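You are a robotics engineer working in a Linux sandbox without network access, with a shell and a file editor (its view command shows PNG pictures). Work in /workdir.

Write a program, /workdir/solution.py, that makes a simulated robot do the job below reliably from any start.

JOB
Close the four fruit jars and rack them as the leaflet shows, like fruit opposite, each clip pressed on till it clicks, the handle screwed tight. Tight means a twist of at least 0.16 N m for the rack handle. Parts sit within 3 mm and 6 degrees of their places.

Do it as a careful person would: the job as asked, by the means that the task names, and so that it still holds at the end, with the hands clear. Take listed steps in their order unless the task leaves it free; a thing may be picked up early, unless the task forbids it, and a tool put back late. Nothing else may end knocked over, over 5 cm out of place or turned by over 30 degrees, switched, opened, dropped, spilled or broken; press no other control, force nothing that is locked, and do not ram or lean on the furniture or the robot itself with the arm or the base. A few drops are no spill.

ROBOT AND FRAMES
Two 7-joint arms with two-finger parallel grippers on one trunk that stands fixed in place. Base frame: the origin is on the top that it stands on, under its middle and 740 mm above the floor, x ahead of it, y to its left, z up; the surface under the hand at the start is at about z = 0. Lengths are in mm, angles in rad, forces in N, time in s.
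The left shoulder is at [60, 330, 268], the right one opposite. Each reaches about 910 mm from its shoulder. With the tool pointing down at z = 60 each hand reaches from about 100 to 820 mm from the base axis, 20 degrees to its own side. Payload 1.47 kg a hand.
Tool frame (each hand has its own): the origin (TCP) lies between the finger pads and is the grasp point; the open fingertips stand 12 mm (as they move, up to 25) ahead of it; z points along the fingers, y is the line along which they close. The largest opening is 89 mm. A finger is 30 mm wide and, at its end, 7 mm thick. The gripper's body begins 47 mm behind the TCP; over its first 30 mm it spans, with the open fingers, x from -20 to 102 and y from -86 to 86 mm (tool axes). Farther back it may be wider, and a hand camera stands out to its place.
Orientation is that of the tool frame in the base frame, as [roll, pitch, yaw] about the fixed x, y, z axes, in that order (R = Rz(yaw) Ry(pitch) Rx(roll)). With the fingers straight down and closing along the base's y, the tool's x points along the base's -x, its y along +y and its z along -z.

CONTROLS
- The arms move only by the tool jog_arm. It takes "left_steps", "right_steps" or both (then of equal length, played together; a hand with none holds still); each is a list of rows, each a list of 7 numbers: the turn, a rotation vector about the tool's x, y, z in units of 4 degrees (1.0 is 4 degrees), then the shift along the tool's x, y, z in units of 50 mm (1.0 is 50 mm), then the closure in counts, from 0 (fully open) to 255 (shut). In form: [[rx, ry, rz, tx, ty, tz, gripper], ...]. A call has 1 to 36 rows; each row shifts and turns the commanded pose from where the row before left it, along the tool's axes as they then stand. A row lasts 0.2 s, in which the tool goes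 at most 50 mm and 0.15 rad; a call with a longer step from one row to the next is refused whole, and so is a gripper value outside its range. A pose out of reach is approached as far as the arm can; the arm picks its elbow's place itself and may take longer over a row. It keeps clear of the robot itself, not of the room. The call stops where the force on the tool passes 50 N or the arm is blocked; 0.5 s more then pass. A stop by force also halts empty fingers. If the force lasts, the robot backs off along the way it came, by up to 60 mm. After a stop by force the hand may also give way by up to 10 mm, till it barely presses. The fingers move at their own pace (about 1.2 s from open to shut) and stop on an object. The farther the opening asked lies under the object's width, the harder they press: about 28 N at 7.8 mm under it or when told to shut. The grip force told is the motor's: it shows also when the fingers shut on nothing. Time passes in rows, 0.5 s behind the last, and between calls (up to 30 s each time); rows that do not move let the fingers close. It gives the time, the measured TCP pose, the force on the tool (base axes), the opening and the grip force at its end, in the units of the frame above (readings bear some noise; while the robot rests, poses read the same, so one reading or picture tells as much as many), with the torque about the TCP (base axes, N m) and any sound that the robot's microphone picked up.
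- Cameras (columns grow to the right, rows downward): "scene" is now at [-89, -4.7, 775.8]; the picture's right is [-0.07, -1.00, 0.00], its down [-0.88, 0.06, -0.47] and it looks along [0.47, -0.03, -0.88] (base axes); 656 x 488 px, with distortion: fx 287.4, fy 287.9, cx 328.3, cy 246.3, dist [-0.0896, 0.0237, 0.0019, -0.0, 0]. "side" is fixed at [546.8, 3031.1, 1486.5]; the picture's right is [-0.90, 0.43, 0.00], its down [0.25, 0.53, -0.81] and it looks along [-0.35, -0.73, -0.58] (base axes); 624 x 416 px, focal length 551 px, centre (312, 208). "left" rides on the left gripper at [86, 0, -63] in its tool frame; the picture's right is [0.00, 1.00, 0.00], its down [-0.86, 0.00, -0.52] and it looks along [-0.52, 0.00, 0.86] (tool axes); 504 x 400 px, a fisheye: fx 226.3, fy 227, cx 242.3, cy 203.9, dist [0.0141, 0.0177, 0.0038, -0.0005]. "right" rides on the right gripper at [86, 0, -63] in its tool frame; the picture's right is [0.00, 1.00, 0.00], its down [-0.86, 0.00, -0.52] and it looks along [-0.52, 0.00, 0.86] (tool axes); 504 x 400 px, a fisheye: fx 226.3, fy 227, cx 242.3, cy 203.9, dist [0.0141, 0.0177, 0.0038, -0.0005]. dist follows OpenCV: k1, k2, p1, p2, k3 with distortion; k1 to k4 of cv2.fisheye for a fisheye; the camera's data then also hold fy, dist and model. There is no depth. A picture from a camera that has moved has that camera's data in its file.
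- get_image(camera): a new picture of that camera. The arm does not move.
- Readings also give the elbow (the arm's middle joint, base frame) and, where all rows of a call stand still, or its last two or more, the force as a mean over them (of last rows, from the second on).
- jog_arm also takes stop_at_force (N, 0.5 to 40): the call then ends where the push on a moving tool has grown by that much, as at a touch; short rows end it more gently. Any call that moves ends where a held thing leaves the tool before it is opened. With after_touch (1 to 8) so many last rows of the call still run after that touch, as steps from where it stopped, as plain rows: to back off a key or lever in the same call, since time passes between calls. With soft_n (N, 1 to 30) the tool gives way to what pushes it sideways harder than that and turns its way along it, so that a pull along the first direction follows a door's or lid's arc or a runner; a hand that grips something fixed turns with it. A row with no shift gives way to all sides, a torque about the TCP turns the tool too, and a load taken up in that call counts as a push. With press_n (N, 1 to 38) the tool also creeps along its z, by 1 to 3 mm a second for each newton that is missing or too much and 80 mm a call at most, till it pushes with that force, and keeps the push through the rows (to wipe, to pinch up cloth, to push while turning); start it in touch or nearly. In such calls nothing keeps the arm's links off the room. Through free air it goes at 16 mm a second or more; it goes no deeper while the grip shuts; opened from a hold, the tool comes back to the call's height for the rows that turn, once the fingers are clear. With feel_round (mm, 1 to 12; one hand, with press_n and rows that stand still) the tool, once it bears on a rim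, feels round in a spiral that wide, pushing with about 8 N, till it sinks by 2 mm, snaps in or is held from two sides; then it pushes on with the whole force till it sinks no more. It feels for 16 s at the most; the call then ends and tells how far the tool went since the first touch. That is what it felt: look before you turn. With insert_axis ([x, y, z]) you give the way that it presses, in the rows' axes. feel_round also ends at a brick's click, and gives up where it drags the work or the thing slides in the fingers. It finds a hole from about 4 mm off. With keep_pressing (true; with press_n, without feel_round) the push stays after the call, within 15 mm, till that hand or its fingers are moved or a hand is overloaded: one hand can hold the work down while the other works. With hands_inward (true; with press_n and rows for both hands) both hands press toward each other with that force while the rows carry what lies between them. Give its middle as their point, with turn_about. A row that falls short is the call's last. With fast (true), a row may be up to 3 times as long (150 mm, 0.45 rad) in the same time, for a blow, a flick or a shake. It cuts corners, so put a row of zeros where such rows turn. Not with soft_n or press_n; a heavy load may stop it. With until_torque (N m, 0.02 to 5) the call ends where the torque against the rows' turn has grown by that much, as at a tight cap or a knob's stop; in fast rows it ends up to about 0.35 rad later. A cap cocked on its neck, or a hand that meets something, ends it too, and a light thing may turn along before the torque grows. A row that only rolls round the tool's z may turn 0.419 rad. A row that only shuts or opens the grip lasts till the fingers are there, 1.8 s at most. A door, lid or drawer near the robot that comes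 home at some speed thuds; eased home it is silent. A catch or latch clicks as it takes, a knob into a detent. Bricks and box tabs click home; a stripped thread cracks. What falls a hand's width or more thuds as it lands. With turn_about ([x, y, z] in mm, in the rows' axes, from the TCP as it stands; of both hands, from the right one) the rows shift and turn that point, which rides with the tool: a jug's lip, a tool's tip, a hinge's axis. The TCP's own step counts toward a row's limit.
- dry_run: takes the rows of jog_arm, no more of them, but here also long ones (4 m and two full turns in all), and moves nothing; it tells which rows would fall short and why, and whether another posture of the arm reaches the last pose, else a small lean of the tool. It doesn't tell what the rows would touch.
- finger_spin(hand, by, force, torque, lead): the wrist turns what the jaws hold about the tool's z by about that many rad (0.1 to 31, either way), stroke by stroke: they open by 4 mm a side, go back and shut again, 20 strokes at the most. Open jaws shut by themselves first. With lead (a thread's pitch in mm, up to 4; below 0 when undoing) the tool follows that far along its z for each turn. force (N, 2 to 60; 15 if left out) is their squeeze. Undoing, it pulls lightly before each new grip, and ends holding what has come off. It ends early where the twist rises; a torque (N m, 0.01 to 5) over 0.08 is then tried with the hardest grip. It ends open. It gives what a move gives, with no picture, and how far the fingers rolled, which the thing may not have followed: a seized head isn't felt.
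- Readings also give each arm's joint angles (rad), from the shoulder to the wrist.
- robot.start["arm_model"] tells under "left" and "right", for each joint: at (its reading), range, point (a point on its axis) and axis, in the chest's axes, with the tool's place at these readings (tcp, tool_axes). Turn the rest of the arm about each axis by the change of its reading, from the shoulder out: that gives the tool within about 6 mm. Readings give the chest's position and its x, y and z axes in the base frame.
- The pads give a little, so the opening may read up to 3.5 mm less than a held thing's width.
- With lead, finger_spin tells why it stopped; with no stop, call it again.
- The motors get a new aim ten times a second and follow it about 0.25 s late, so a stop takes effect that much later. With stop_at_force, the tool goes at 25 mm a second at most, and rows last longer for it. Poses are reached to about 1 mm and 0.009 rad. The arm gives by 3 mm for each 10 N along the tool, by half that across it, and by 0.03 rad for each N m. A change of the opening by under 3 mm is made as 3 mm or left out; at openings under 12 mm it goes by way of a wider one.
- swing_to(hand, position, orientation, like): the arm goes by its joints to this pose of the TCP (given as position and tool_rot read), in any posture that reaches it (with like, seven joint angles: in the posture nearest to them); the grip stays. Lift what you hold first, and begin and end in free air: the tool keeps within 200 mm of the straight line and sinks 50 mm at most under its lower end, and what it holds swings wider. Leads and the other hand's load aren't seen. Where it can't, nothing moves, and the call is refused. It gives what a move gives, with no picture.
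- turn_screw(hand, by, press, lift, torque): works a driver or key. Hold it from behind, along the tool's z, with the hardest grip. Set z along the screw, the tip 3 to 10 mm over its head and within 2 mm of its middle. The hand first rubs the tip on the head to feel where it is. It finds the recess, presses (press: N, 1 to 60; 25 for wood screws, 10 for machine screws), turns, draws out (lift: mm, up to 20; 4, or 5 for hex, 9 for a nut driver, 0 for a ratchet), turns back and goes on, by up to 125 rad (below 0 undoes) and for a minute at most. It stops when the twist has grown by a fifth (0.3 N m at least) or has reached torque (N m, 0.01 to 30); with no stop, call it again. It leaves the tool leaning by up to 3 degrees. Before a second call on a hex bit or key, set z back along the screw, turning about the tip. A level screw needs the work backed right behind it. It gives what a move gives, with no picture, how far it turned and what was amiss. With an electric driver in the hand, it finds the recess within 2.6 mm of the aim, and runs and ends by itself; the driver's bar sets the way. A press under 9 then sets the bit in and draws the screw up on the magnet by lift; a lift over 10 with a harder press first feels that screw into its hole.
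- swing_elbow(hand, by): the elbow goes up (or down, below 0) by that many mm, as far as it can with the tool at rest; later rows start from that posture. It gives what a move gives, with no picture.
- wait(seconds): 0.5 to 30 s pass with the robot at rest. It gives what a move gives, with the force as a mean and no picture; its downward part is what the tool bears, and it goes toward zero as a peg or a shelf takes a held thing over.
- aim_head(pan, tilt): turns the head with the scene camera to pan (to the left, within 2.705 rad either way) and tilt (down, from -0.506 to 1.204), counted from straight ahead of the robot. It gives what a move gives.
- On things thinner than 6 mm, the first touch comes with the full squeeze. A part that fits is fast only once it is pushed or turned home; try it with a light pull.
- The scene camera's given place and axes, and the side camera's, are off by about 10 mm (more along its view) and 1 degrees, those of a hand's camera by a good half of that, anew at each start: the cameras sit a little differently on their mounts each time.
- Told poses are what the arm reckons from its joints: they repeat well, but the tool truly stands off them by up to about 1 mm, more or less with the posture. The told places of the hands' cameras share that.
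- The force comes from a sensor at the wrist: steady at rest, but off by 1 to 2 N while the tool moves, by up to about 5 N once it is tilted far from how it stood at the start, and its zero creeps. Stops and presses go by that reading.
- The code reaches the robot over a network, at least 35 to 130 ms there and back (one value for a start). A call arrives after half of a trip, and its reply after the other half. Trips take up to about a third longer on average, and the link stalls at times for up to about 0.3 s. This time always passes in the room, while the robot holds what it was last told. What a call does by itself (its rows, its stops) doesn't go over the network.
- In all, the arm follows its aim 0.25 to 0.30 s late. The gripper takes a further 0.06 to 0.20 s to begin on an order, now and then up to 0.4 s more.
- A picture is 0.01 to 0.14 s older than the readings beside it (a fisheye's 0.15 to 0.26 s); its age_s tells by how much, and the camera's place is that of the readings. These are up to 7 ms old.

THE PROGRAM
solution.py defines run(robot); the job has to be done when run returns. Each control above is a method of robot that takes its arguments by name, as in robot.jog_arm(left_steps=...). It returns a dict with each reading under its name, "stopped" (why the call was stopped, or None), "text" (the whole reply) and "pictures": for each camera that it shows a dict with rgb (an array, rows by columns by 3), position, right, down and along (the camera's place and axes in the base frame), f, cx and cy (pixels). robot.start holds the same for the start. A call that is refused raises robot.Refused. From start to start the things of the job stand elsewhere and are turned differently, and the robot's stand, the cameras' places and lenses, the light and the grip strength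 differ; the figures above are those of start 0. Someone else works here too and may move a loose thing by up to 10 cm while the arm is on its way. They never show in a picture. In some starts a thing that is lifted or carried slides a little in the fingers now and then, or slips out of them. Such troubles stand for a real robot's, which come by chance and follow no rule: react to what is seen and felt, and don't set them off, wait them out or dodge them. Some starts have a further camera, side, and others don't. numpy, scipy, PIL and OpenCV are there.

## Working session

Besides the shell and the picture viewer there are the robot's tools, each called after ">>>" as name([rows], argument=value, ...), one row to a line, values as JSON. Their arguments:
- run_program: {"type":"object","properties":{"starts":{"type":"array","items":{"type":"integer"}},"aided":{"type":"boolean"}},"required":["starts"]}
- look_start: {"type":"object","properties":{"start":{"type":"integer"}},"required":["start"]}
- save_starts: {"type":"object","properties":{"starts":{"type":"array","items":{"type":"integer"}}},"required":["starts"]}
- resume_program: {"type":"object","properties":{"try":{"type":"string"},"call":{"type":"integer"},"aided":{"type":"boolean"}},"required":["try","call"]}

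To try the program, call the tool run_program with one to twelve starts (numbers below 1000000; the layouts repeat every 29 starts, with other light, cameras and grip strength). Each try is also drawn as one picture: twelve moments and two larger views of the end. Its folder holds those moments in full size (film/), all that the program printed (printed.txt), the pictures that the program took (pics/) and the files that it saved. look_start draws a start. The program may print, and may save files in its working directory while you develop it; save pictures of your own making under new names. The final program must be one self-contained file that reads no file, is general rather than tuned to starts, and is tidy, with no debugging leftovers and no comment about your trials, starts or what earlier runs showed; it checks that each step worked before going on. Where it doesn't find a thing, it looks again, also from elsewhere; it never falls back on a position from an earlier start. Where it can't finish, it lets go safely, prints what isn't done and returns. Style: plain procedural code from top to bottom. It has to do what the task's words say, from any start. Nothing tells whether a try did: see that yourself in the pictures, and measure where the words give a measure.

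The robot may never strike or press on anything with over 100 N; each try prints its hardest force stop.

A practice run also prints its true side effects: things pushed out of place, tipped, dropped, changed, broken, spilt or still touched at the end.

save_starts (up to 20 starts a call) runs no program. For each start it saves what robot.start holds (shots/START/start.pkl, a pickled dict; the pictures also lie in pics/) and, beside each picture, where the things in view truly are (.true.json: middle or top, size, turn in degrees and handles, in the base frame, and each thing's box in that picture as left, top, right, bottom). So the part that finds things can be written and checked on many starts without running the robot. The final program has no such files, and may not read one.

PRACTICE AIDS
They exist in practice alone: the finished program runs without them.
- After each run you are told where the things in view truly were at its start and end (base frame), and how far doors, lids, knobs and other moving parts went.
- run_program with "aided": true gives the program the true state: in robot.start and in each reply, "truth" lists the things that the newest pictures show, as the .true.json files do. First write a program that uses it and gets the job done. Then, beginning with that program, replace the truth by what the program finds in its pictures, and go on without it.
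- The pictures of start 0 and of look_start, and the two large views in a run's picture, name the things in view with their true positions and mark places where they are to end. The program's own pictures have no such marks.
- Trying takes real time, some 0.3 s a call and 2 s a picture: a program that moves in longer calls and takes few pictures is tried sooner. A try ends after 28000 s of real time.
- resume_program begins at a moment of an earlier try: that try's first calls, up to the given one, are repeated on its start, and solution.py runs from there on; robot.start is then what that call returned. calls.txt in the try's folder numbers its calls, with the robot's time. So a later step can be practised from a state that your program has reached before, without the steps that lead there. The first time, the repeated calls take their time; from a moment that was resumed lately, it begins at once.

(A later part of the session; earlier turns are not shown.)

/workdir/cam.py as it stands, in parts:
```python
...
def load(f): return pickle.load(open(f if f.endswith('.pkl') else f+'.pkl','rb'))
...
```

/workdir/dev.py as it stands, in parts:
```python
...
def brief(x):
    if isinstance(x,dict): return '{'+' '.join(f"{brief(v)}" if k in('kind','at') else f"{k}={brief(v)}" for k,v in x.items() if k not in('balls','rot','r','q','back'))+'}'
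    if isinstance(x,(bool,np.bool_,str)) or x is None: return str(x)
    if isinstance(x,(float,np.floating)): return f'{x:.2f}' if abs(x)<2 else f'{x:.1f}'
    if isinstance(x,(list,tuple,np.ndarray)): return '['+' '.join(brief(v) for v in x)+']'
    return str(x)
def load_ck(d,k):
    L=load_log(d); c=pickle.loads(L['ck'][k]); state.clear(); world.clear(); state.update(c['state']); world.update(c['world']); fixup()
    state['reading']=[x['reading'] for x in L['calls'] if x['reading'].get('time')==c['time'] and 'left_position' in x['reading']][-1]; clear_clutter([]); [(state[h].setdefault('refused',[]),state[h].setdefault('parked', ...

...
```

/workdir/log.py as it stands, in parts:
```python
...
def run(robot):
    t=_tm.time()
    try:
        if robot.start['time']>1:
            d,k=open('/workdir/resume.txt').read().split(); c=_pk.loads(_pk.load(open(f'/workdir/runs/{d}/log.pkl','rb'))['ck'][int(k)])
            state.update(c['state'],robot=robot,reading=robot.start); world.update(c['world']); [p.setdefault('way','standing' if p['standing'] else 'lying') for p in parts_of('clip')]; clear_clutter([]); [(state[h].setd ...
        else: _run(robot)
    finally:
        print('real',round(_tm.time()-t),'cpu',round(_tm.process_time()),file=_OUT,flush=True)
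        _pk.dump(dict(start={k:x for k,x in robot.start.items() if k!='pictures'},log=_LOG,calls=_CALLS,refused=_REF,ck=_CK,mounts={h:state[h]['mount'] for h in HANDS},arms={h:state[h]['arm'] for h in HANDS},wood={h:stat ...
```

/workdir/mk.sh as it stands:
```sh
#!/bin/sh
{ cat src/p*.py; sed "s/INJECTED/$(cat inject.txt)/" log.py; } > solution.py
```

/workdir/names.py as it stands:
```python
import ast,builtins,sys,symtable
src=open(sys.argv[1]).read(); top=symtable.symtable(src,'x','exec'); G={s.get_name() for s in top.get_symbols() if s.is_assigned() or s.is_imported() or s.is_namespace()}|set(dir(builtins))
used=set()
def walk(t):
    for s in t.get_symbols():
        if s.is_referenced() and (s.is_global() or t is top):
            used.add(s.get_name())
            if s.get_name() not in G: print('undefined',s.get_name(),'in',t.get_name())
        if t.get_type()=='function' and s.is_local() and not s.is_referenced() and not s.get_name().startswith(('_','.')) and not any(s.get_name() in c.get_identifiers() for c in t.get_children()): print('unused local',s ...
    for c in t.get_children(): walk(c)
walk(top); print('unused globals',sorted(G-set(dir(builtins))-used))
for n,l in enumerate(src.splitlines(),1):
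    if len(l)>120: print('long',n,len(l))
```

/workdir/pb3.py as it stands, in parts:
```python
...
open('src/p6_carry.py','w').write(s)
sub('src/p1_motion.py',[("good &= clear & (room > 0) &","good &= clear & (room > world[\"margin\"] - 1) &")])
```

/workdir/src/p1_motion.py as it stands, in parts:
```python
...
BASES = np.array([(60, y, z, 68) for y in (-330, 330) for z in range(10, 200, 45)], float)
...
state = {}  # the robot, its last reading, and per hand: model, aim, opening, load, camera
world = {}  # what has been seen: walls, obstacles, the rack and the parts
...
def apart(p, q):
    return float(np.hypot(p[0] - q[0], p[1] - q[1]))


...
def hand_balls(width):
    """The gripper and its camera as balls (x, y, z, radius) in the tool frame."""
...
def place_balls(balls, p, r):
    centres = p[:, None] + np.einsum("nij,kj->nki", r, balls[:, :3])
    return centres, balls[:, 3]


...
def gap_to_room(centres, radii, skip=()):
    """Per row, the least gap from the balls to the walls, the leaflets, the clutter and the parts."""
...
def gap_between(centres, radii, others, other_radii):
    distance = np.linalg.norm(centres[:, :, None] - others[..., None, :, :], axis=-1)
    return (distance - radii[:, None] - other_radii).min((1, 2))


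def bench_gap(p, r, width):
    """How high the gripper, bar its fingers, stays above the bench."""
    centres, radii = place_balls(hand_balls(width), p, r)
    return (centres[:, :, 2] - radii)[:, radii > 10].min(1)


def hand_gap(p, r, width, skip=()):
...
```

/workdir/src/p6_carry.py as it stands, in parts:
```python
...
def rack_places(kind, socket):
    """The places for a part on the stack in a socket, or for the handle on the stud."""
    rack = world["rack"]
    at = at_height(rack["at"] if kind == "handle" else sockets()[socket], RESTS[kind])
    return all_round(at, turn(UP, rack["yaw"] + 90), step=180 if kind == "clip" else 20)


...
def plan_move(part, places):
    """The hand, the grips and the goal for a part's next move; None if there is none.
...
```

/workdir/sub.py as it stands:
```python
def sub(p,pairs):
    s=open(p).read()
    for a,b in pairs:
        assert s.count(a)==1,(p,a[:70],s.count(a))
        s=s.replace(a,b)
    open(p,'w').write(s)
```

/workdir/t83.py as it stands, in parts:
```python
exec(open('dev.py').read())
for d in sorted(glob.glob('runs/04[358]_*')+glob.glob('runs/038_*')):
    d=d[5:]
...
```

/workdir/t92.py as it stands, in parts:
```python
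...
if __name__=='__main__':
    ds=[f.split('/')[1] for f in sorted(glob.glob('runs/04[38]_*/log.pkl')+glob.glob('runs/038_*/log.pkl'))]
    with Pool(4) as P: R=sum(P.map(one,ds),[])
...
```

```bash
cd /workdir && python - <<'E'
from sub import sub
sub('log.py',[("""d,k=open('/workdir/resume.txt').read().split(); c=_pk.loads(_pk.load(open(f'/workdir/runs/{d}/log.pkl','rb'))['ck'][int(k)])""",
"""d,k,_=min((l.split() for l in open('/workdir/resume.txt')),key=lambda l:abs(float(l[2])-robot.start['time'])); c=_pk.loads(_pk.load(open(f'/workdir/runs/{d}/log.pkl','rb'))['ck'][int(k)])""")])
E
grep "^==" runs/048_start178/trace.txt | tail -4; grep "^==" runs/048_start184/trace.txt | tail -5; grep -n "732.1" runs/048_start189/calls.txt | head; grep -E "RETRY|thud" runs/048_start184/trace.txt | head -5; head -c 600 runs/048_start189/calls.txt; sh mk.sh; cat src/p*.py > /tmp/clean.py; python names.py /tmp/clean.py | grep -v "^unused local"
```

```text
== ck17 837.5 advance [4, 4, 4, 3]
== ck18 933.8 advance [4, 4, 4, 4]
== ck19 1084.2 stand_down [4, 4, 4, 4]
== ck20 1084.2 recover [4, 4, 4, 4]
== ck15 759.9 advance [4, 3, 3, 3]
== ck16 875.6 advance [4, 4, 3, 3]
== ck17 967.0 advance [4, 4, 4, 3]
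== ck18 1247.0 stand_down [4, 4, 4, 3]
== ck19 1247.0 recover [4, 4, 4, 3]
519:519 732.1 s jog_arm
732:732 1059.0 s swing_to
3527:3527 3732.1 s jog_arm
1001 RETRY the clip has slipped out of the fingers
1232 RETRY the arm would fall short
1234 RETRY the arm would fall short
1234 RETRY no hand can take the clip
1237 RETRY the arm would fall short
1 1.4 s jog_arm
2 3.1 s swing_to
3 4.6 s swing_to
4 6.1 s swing_to
5 7.7 s swing_to
6 9.1 s swing_to
7 10.3 s swing_to
8 11.5 s swing_to
9 13.7 s swing_to
10 15.8 s swing_to
11 17.3 s swing_to
12 18.6 s swing_to
13 18.6 s get_image
14 20.1 s swing_to
15 22.1 s swing_to
16 22.1 s get_image
17 24.4 s swing_to
18 25.6 s swing_to
19 25.7 s get_image
20 27.8 s swing_to
21 28.9 s swing_to
22 28.9 s get_image
23 29.8 s jog_arm
24 31.7 s swing_to
25 32.9 s swing_to
26 34.1 s swing_to
27 35.6 s swing_to
28 37.1 s swing_to
29 38.5 s swing_to
30 38.6 s get_image
31 40.8 s swing_to
32 42.1 s swing_to
33 4unused globals ['run']
```

```bash
cd /workdir && printf "048_start178 18 933.8\n048_start184 18 1247.0\n048_start189 15 732.1\n" > resume.txt; grep " 933.8 " runs/048_start178/calls.txt; grep " 1247.0 " runs/048_start184/calls.txt; grep " 732.1 " runs/048_start189/calls.txt; sed -n '/^1001 RETRY/,/^1232/p' runs/048_start184/trace.txt | cut -c1-200
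```

```text
653 933.8 s jog_arm
857 1247.0 s swing_to
858 1247.0 s get_image
519 732.1 s jog_arm
1001 RETRY the clip has slipped out of the fingers
1017 v83 note_clips [] [9.3s]
1017 v83 search_near ([320.1 -78.3 107.9] []) [10.0s]
   ~ 1035.8 right [-0.68, -0.06, 0.0, 2.36, -0.24, 0.83, 1.58] [-0.81, -0.06, 0.13, 2.36, -0.23, 0.83, 1.57]
   ~ 1040.0 right [-0.24, -0.01, 0.0, 2.35, -0.08, 0.64, 0.34] [-0.39, -0.01, 0.14, 2.35, -0.08, 0.63, 0.34]
1065 v95 note_clips [] [6.7s]
   ~ 1083.1 right [-0.68, -0.06, 0.0, 2.36, -0.24, 0.83, 1.58] [-0.8, -0.05, 0.12, 2.35, -0.23, 0.83, 1.57]
   ~ 1088.2 right [-0.24, -0.01, 0.0, 2.35, -0.08, 0.64, 0.34] [-0.4, -0.01, 0.16, 2.34, -0.08, 0.64, 0.34]
1113 v107 note_clips [{clip [167.3 -297.1 0.0] yaw: 34.01 way: upturned s0.43}] [32.7s]
1184 v116 note_clips [{clip [167.3 -297.1 0.0] yaw: 34.01 way: upturned s0.43}] [24.7s]
1184 v116 plan_pick (clip True (right {size: 64.4 opening: 76 cost: 6.24 yaw: 214.01} tilt 68)) [0.4s]
   ~ 1211.2 left [0.06, -0.01, 0.03, 1.92, -0.1, 1.17, 2.18] [-0.04, -0.02, 0.13, 1.92, -0.1, 1.18, 2.18]
1232 v117 see_again ({clip [167.3 -297.1 0.0] yaw: 34.01 way: upturned s0.43} -> {clip [166.3 -297.0 0.0] yaw: 33.82 way: upturned s0.24}) [0.0s]
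```

```bash
cd /workdir && cat > t94.py <<'E'
import glob,re,collections
N=collections.Counter(); S=collections.Counter(); ev=[]
for f in sorted(glob.glob('/workdir/runs/03[2-9]*/trace.txt')+glob.glob('/workdir/runs/04*/trace.txt')):
    last=None; inj=False; L=open(f).read().split('\n')
    for i,l in enumerate(L):
        m=re.match(r'(\d+) v\d+ pick \(\{(\w+) size: ([\d.]+) opening: (\d+) (\[[^\]]*\])',l)
        if m: last=(m.group(2) if m.group(2) not in('cherry','plum') else 'jar',m.group(3)); N[last]+=1; t=int(m.group(1)); inj=False; at=m.group(5)
        if 'INJECT' in l: inj=True
        if 'RETRY' in l and 'slipped' in l and not inj:
            if 'pick TROUBLE' in L[i-1]:
                k=[x for x in L[max(0,i-6):i] if 'plan_pick' in x and 'size' in x]
                m=re.search(r'plan_pick \((\w+) \w+ \(\w+ \{size: ([\d.]+)',k[-1]) if k else None
                key=(m.group(1) if m.group(1) not in('cherry','plum') else 'jar',m.group(2)) if m else None; N[key]+=1; S[key]+=1; ev.append((key,f.split('/')[3],l.split()[0],'liftoff'))
            else: S[last]+=1; ev.append((last,f.split('/')[3],l.split()[0],'after',int(l.split()[0])-t,at))
for k in N: print(k,N[k],S[k],round(100*S[k]/N[k],1))
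for e in sorted(ev,key=str):
    if e[0] and e[0][0]=='clip': print(e)
E
python t94.py
```

```text
('jar', '56.8') 620 20 3.2
('ring', '10.4') 495 26 5.3
('lid', '56.8') 489 6 1.2
('clip', '64.4') 428 16 3.7
('clip', '14.8') 500 3 0.6
('ring', '7.5') 3 0 0.0
('handle', '10') 95 7 7.4
('handle', '18.4') 96 2 2.1
('clip', '13.5') 52 0 0.0
('ring', '6.5') 3 0 0.0
('jar', '52') 15 0 0.0
(('clip', '14.8'), '036_start32', '1355', 'liftoff')
(('clip', '14.8'), '039_start92', '1488', 'liftoff')
(('clip', '14.8'), '041_start126', '1163', 'after', 3, '[0.0 0.0 54.0]')
(('clip', '64.4'), '036_start32', '1055', 'liftoff')
(('clip', '64.4'), '036_start32', '1139', 'liftoff')
(('clip', '64.4'), '038_start33', '786', 'after', 7, '[-12.4 -0.4 28.5]')
(('clip', '64.4'), '038_start80', '981', 'liftoff')
(('clip', '64.4'), '039_start92', '1371', 'after', 6, '[-11.7 0.6 27.4]')
(('clip', '64.4'), '040_start97', '1198', 'after', 11, '[-12.0 0.1 27.8]')
(('clip', '64.4'), '040_start99', '1681', 'after', 15, '[-11.5 0.3 28.1]')
(('clip', '64.4'), '041_start110', '2058', 'after', 1, '[16.4 0.1 13.3]')
(('clip', '64.4'), '041_start111', '1004', 'after', 7, '[-11.4 0.1 27.3]')
(('clip', '64.4'), '041_start112', '1137', 'after', 4, '[-11.8 -0.6 28.1]')
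(('clip', '64.4'), '043_start144', '992', 'liftoff')
(('clip', '64.4'), '043_start150', '884', 'after', 13, '[-13.0 0.4 27.8]')
(('clip', '64.4'), '048_start168', '1337', 'liftoff')
(('clip', '64.4'), '048_start181', '1033', 'after', 5, '[-15.3 -0.2 24.6]')
(('clip', '64.4'), '048_start181', '1082', 'after', 8, '[-12.0 0.2 28.1]')
(('clip', '64.4'), '048_start184', '1001', 'after', 12, '[-15.0 -0.4 25.3]')
```

>>> resume_program(try="runs/048_start178", call=653, aided=true)

```text
start 178: the program ran to its end; ended at 1240 s after 161 calls; force stops 0; side effects: none; picture: runs/049_start178/film.png
truly, at the start (base frame, mm): preserving rack middle [354.0, -206.0, 15.0], turned -85.0 degrees; cherry jar middle [167.0, 21.0, 35.0], turned 145.0 degrees; rubber ring middle [238.0, -382.0, 18.0], turned -92.0 degrees; glass lid middle [388.0, 66.0, 7.0], turned -10.0 degrees; yellow plum jar middle [292.0, -24.0, 35.0], turned -78.0 degrees; rubber ring middle [235.0, -472.0, 18.0], turned -92.0 degrees; glass lid middle [278.0, 198.0, 7.0], turned 47.0 degrees; cherry jar middle [151.0, -209.0, 35.0], turned 90.0 degrees; rubber ring middle [328.0, -385.0, 18.0], turned -92.0 degrees; glass lid middle [443.0, -27.0, 7.0], turned -89.0 degrees; yellow plum jar middle [138.0, 237.0, 35.0], turned 42.0 degrees; rubber ring middle [325.0, -475.0, 18.0], turned -92.0 degrees; glass lid middle [371.0, 177.0, 7.0], turned -92.0 degrees; spring clip middle [174.0, -284.0, 8.0], turned 175.0 degrees; spring clip middle [448.0, -405.0, 21.0], turned 11.0 degrees; spring clip middle [459.0, -471.0, 8.0], turned -99.0 degrees
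truly, at the end (base frame, mm): preserving rack middle [355.0, -206.0, 15.0], turned -85.0 degrees; cherry jar middle [395.0, -159.0, 43.0], turned 60.0 degrees; rubber ring middle [396.0, -158.0, 70.0], turned -83.0 degrees; glass lid middle [316.0, -254.0, 78.0], turned -37.0 degrees; yellow plum jar middle [403.0, -246.0, 43.0], turned -124.0 degrees; rubber ring middle [315.0, -254.0, 70.0], turned -18.0 degrees; glass lid middle [395.0, -158.0, 78.0], turned 2.0 degrees; cherry jar middle [315.0, -254.0, 43.0], turned 105.0 degrees; rubber ring middle [306.0, -167.0, 70.0], turned -57.0 degrees; glass lid middle [404.0, -246.0, 78.0], turned -134.0 degrees; yellow plum jar middle [307.0, -167.0, 43.0], turned 157.0 degrees; rubber ring middle [404.0, -246.0, 70.0], turned -60.0 degrees; glass lid middle [306.0, -167.0, 78.0], turned -137.0 degrees; spring clip middle [307.0, -167.0, 79.0], turned 95.0 degrees; spring clip middle [395.0, -159.0, 79.0], turned -86.0 degrees; spring clip middle [315.0, -254.0, 79.0], turned 95.0 degrees
Starting a step over: the handle isn't between the fingers.
```

```bash
cd /workdir && grep -v "spin" runs/049_start178/trace.txt | cut -c1-200 | head -40
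```

```text
== ck0 933.8 advance [4, 4, 4, 4]
934 v0 plan_pick (handle True (right {size: 10 opening: 22 cost: 7.36} tilt 67)) [1.2s]
   ~ 941.5 right [-0.23, -0.08, 0.03, 2.39, 0.06, 1.32, -2.08] [-0.13, -0.08, -0.07, 2.38, 0.06, 1.32, -2.07]
944 v1 see_again ({handle [169.4 -370.9 13.2] s0.35} -> {handle [169.4 -370.9 13.2] s0.35}) [0.0s]
955 pick TROUBLE the handle isn't between the fingers
955 RETRY the handle isn't between the fingers
973 v4 search_near ([169.4 -370.9 13.2] [{handle [171.1 -371.7 9.8] s0.74}]) [1.4s]
973 v4 plan_pick (handle True (right {size: 10 opening: 22 cost: 15.34} tilt 0)) [0.9s]
986 v5 see_again ({handle [171.1 -371.7 9.8] s0.74} -> {handle [171.1 -371.7 9.8] s0.74}) [0.0s]
999 v5 pick ({handle size: 10 opening: 22 [-69.8 -0.5 23.4]} 10.1) [0.3s]
   ~ 1016.0 right [1.23, -0.06, -0.13, 2.11, -0.68, 1.22, 2.24] [1.11, -0.05, -0.01, 2.11, -0.68, 1.22, 2.24]
1028 v5 touch_down ([400.0 -20.0 0.0] high 0.42) [0.1s]
1033 v5 plan_pick (handle True (right {size: 18.4 opening: 44 cost: 1.35} tilt 0)) [0.1s]
   ~ 1041.2 right [1.29, 0.03, 0.02, 1.93, -0.04, 1.47, -0.22] [1.16, 0.03, 0.15, 1.94, -0.04, 1.46, -0.21]
1044 v6 see_again ({handle [399.9 -19.9 134.6] yaw: 60.08} -> {handle [401.3 -19.2 134.6] yaw: 60.08}) [0.0s]
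1055 v6 pick ({handle size: 18.4 opening: 44 [0.5 0.0 138.6]} 18.5) [0.6s]
1061 v8 see_rack (True {rack [355.8 -206.3 0.0] yaw: 5.6}) [0.3s]
1071 v8 touch_down ([355.8 -206.3 21.8] high 1.2) [0.1s]
1229 v8 screw_down (None [0.05 0.15 0.25]) [0.6s]
== ck1 1233.4 stand_down [4, 4, 4, 4]
== ck2 1233.4 recover [4, 4, 4, 4]
real 492 cpu 10
```

>>> resume_program(try="runs/048_start189", call=519, aided=true)

```text
start 189: the program ran to its end; ended at 1932 s after 743 calls; force stops 0; side effects: none; picture: runs/050_start189/film.png
truly, at the start (base frame, mm): preserving rack middle [341.0, -201.0, 15.0], turned -86.0 degrees; cherry jar middle [298.0, -44.0, 35.0], turned -76.0 degrees; rubber ring middle [216.0, -385.0, 18.0], turned -83.0 degrees; glass lid middle [306.0, 165.0, 7.0], turned 61.0 degrees; yellow plum jar middle [402.0, 165.0, 35.0], turned 144.0 degrees; rubber ring middle [227.0, -474.0, 18.0], turned -83.0 degrees; glass lid middle [207.0, 219.0, 7.0], turned 96.0 degrees; cherry jar middle [186.0, 58.0, 35.0], turned -64.0 degrees; rubber ring middle [305.0, -374.0, 18.0], turned -83.0 degrees; glass lid middle [425.0, -20.0, 7.0], turned -55.0 degrees; yellow plum jar middle [135.0, -229.0, 35.0], turned 147.0 degrees; rubber ring middle [316.0, -463.0, 18.0], turned -83.0 degrees; glass lid middle [289.0, 56.0, 7.0], turned -160.0 degrees; spring clip middle [541.0, -449.0, 8.0], turned -93.0 degrees; spring clip middle [391.0, -602.0, 8.0], turned -14.0 degrees; spring clip middle [496.0, -556.0, 8.0], turned -53.0 degrees
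truly, at the end (base frame, mm): preserving rack middle [341.0, -201.0, 15.0], turned -86.0 degrees; cherry jar middle [300.0, -247.0, 43.0], turned 5.0 degrees; rubber ring middle [388.0, -244.0, 70.0], turned -71.0 degrees; glass lid middle [387.0, -244.0, 78.0], turned 67.0 degrees; yellow plum jar middle [388.0, -243.0, 43.0], turned 170.0 degrees; rubber ring middle [296.0, -159.0, 70.0], turned 45.0 degrees; glass lid middle [384.0, -153.0, 78.0], turned 69.0 degrees; cherry jar middle [384.0, -154.0, 43.0], turned -111.0 degrees; rubber ring middle [384.0, -153.0, 70.0], turned -46.0 degrees; glass lid middle [296.0, -159.0, 78.0], turned 29.0 degrees; yellow plum jar middle [296.0, -159.0, 43.0], turned -108.0 degrees; rubber ring middle [299.0, -247.0, 70.0], turned -3.0 degrees; glass lid middle [300.0, -248.0, 78.0], turned -133.0 degrees; spring clip middle [296.0, -159.0, 79.0], turned 93.0 degrees; spring clip middle [388.0, -243.0, 79.0], turned 93.0 degrees; spring clip middle [300.0, -247.0, 79.0], turned 93.0 degrees
Starting a step over: the clip isn't between the fingers.
Starting a step over: a jar doesn't show its lid.
Starting a step over: the lid has come off its jar.
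Starting a step over: a jar has to make way for the lid.
Starting a step over: a jar has to make way for the lid.
Starting a step over: a jar has to make way for the lid.
```

```bash
cd /workdir && cat > t95.py <<'E'
exec(open('dev.py').read())
new=hand_gap
def old(p, r, width, skip=()):
    return np.minimum(gap_to_room(*place_balls(hand_balls(width), p, r), skip), bench_gap(p, r, width))
seen=set()
for d in sorted(glob.glob('runs/04[38]_*')+glob.glob('runs/038_*')+glob.glob('runs/041_*')+glob.glob('runs/039_*')+glob.glob('runs/040_*'),reverse=True):
    d=d[5:]; lay=int(d.split('start')[1])%29
    if lay in seen: continue
    try: load_ck(d,1)
    except Exception: continue
    if not state['left']['mount'].any(): continue
    seen.add(lay)
    for part in list(world['parts']):
        if part['kind'] in('rack','board') or min(apart(part['at'],(60,y)) for y in(-330,330))>175: continue
        out=[]
        for f in (old,new):
            hand_gap=f
            m=plan_move(part,rack_places(part['kind'],0))
            out.append(m and (m[0][0],brief(m[1][0]['cost']),m[1][0]['final'],round(np.degrees(np.arccos(-m[1][0]['r'][2,2])))))
        print(lay,d,part['kind'],brief(part['at']),str(out).replace("'",''),flush=True)
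print(sorted(seen))
E
time python t95.py
```

```text
13 048_start216 lid [152.2 223.4 0.00] [(r, 1.75, True, 0), (r, 2.5, True, 15)]
15 048_start189 plum [132.4 -229.7 0.00] [(l, 2.6, True, 15), (r, 4.6, True, 30)]
15 048_start189 ring [214.6 -386.0 13.8] [(l, 2.1, True, 0), (l, 2.4, True, 0)]
10 048_start184 cherry [213.0 -314.7 0.00] [(l, 1.37, True, 0), (r, 4.0, True, 30)]
10 048_start184 lid [161.9 -200.0 0.00] [(l, 1.49, True, 0), (l, 1.62, True, 0)]
10 048_start184 clip [182.1 -422.3 0.00] [(r, 5.9, False, 22), (r, 5.9, False, 22)]
7 048_start181 cherry [183.4 233.0 0.00] [(r, 1.15, True, 0), (r, 1.40, True, 0)]
7 048_start181 plum [214.4 354.5 0.00] [(r, 1.78, True, 0), (r, 2.0, True, 0)]
4 048_start178 cherry [153.2 -208.8 0.00] [(l, 1.85, True, 0), (l, 2.4, True, 15)]
4 048_start178 plum [136.3 237.2 0.00] [(r, 2.6, True, 15), (r, 3.9, True, 30)]
4 048_start178 handle [169.4 -370.9 13.2] [(r, 5.7, True, 54), (r, 8.6, True, 67)]
4 048_start178 clip [175.1 -276.9 0.00] [(l, 5.9, False, 15), (l, 5.9, False, 15)]
23 048_start168 plum [216.2 -268.5 0.00] [(l, 1.28, True, 0), (r, 3.8, True, 15)]
23 048_start168 handle [193.2 -339.8 15.3] [(l, 7.5, True, 20), (l, 8.2, True, 20)]
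22 048_start167 cherry [193.4 347.0 0.00] [(r, 2.5, True, 15), (r, 2.8, True, 15)]
22 048_start167 ring [218.2 -268.0 12.3] [(l, 1.16, True, 0), (l, 1.18, True, 0)]
21 048_start166 cherry [136.0 -197.0 0.00] [(l, 1.41, True, 0), (r, 3.9, True, 30)]
21 048_start166 handle [181.4 -387.9 12.3] [(r, 5.9, True, 36), (r, 5.9, True, 36)]
20 048_start165 cherry [192.1 -231.5 0.00] [(l, 1.25, True, 0), (l, 1.57, True, 0)]
20 048_start165 handle [224.6 -316.7 10.8] [(l, 3.7, True, 33), (l, 3.9, True, 33)]
19 048_start164 clip [57.8 -445.4 0.00] [(r, 8.3, False, 30), (r, 8.7, False, 30)]
6 043_start151 lid [195.1 257.1 0.00] [(r, 1.51, True, 0), (r, 2.0, True, 0)]
3 043_start148 clip [141.0 -455.1 0.00] [(r, 8.5, True, 22), (r, 8.5, True, 22)]
2 043_start147 lid [195.3 -266.2 0.00] [(l, 1.50, True, 0), (l, 2.0, True, 0)]
2 043_start147 clip [201.8 -363.0 0.00] [(r, 6.4, True, 30), (r, 6.5, True, 30)]
1 043_start146 cherry [161.5 231.6 0.00] [(r, 1.61, True, 0), (r, 2.4, True, 15)]
1 043_start146 lid [174.1 348.6 0.00] [(r, 4.1, True, 15), (l, 4.9, True, 30)]
1 043_start146 ring [173.1 -240.6 14.3] [(l, 2.1, True, 0), (l, 2.2, True, 0)]
1 043_start146 ring [188.7 -329.9 14.5] [(l, 2.1, True, 0), (l, 3.4, True, 0)]
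28 043_start144 plum [19.8 162.4 0.00] [(r, 3.1, True, 15), (r, 3.5, True, 15)]
28 043_start144 lid [175.7 337.5 0.00] [(r, 4.4, True, 15), (l, 4.7, True, 30)]
28 043_start144 ring [172.4 -242.5 17.5] [(l, 2.4, True, 0), (l, 2.7, True, 0)]
28 043_start144 ring [196.2 -329.4 18.2] [(l, 1.90, True, 0), (l, 2.3, True, 0)]
27 043_start143 clip [149.4 -205.0 0.00] [(l, 5.7, False, 15), (l, 5.7, False, 15)]
26 043_start142 cherry [197.9 408.1 0.00] [(r, 5.0, True, 15), (r, 6.4, True, 15)]
25 043_start141 cherry [171.5 -231.0 0.00] [(l, 1.54, True, 0), (r, 4.0, True, 30)]
25 043_start141 plum [231.2 -336.4 0.00] [(l, 1.40, True, 0), (r, 3.6, True, 15)]
12 040_start99 cherry [168.3 -300.5 0.00] [(l, 3.5, True, 15), (r, 5.0, True, 30)]
12 040_start99 clip [105.2 -456.6 0.00] [(r, 4.7, True, 30), (r, 4.9, True, 30)]
11 040_start98 cherry [145.2 233.9 0.00] [(r, 2.3, True, 15), (r, 3.0, True, 15)]
11 040_start98 clip [197.6 -276.0 0.00] [(l, 4.1, True, 0), (l, 4.6, True, 15)]
18 040_start105 lid [168.9 278.8 0.00] [(r, 3.4, True, 15), (r, 4.7, True, 30)]
17 040_start104 plum [200.4 233.4 0.00] [(r, 1.10, True, 0), (r, 1.16, True, 0)]
17 040_start104 lid [176.3 342.4 0.00] [(r, 3.6, True, 15), (l, 4.9, True, 30)]
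17 040_start104 ring [210.1 -267.9 12.5] [(l, 1.28, True, 0), (l, 1.28, True, 0)]
17 040_start104 ring [225.4 -356.9 11.5] [(l, 1.43, True, 0), (l, 1.43, True, 0)]
16 040_start103 lid [156.4 266.2 0.00] [(r, 3.5, True, 30), (r, 3.9, True, 30)]
14 040_start101 cherry [141.9 185.4 0.00] [(r, 1.02, True, 0), (r, 1.20, True, 0)]
14 040_start101 clip [183.7 -324.2 0.00] [(l, 4.7, True, 15), (l, 4.8, True, 15)]
8 039_start37 cherry [61.4 216.7 0.00] [(r, 4.3, True, 30), (r, 6.0, True, 30)]
[0, 1, 2, 3, 4, 5, 6, 7, 8, 9, 10, 11, 12, 13, 14, 15, 16, 17, 18, 19, 20, 21, 22, 23, 24, 25, 26, 27, 28]
real	2m10.880s
user	2m4.588s
sys	0m4.638s
```

```bash
cd /workdir && python - <<'E'
from sub import sub
sub('src/p1_motion.py',[("""    centres, radii = place_balls(hand_balls(width), p, r)
    return np.min([gap_to_room(centres, radii, skip), bench_gap(p, r, width),
                   gap_between(centres, radii, BASES[:, :3], BASES[:, 3]) - 19], 0)
""","""    \"\"\"The gripper's gap to the room and the bench; it drops steeply where the robot guards the arms' bases.\"\"\"
    centres, radii = place_balls(hand_balls(width), p, r)
    return np.min([gap_to_room(centres, radii, skip), bench_gap(p, r, width),
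                   6 * (gap_between(centres, radii, BASES[:, :3], BASES[:, 3]) - 19)], 0)
""")])
E
python t95.py | awk '{a=$0; sub(/.*\[\(/,"",a); n=split(a,x,/[(), \]]+/); if (x[1]!=x[5] || x[4]!=x[8]) print}'
```

```text
10 048_start184 lid [161.9 -200.0 0.00] [(l, 1.49, True, 0), (r, 4.0, True, 30)]
23 048_start168 plum [216.2 -268.5 0.00] [(l, 1.28, True, 0), (r, 3.8, True, 15)]
1 043_start146 cherry [161.5 231.6 0.00] [(r, 1.61, True, 0), (r, 2.2, True, 15)]
1 043_start146 lid [174.1 348.6 0.00] [(r, 4.1, True, 15), (r, 4.3, True, 30)]
28 043_start144 lid [175.7 337.5 0.00] [(r, 4.4, True, 15), (l, 4.6, True, 30)]
25 043_start141 cherry [171.5 -231.0 0.00] [(l, 1.54, True, 0), (r, 4.0, True, 30)]
25 043_start141 plum [231.2 -336.4 0.00] [(l, 1.40, True, 0), (r, 3.6, True, 15)]
12 040_start99 cherry [168.3 -300.5 0.00] [(l, 3.5, True, 15), (r, 4.5, True, 30)]
18 040_start105 lid [168.9 278.8 0.00] [(r, 3.4, True, 15), (r, 4.3, True, 30)]
17 040_start104 lid [176.3 342.4 0.00] [(r, 3.6, True, 15), (l, 4.9, True, 30)]
[0, 1, 2, 3, 4, 5, 6, 7, 8, 9, 10, 11, 12, 13, 14, 15, 16, 17, 18, 19, 20, 21, 22, 23, 24, 25, 26, 27, 28]
```

```bash
cd /workdir && tail -1 runs/050_start189/trace.txt; sh mk.sh; rm -rf src_051; cp -r src src_051
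```

```text
real 1702 cpu 72
```

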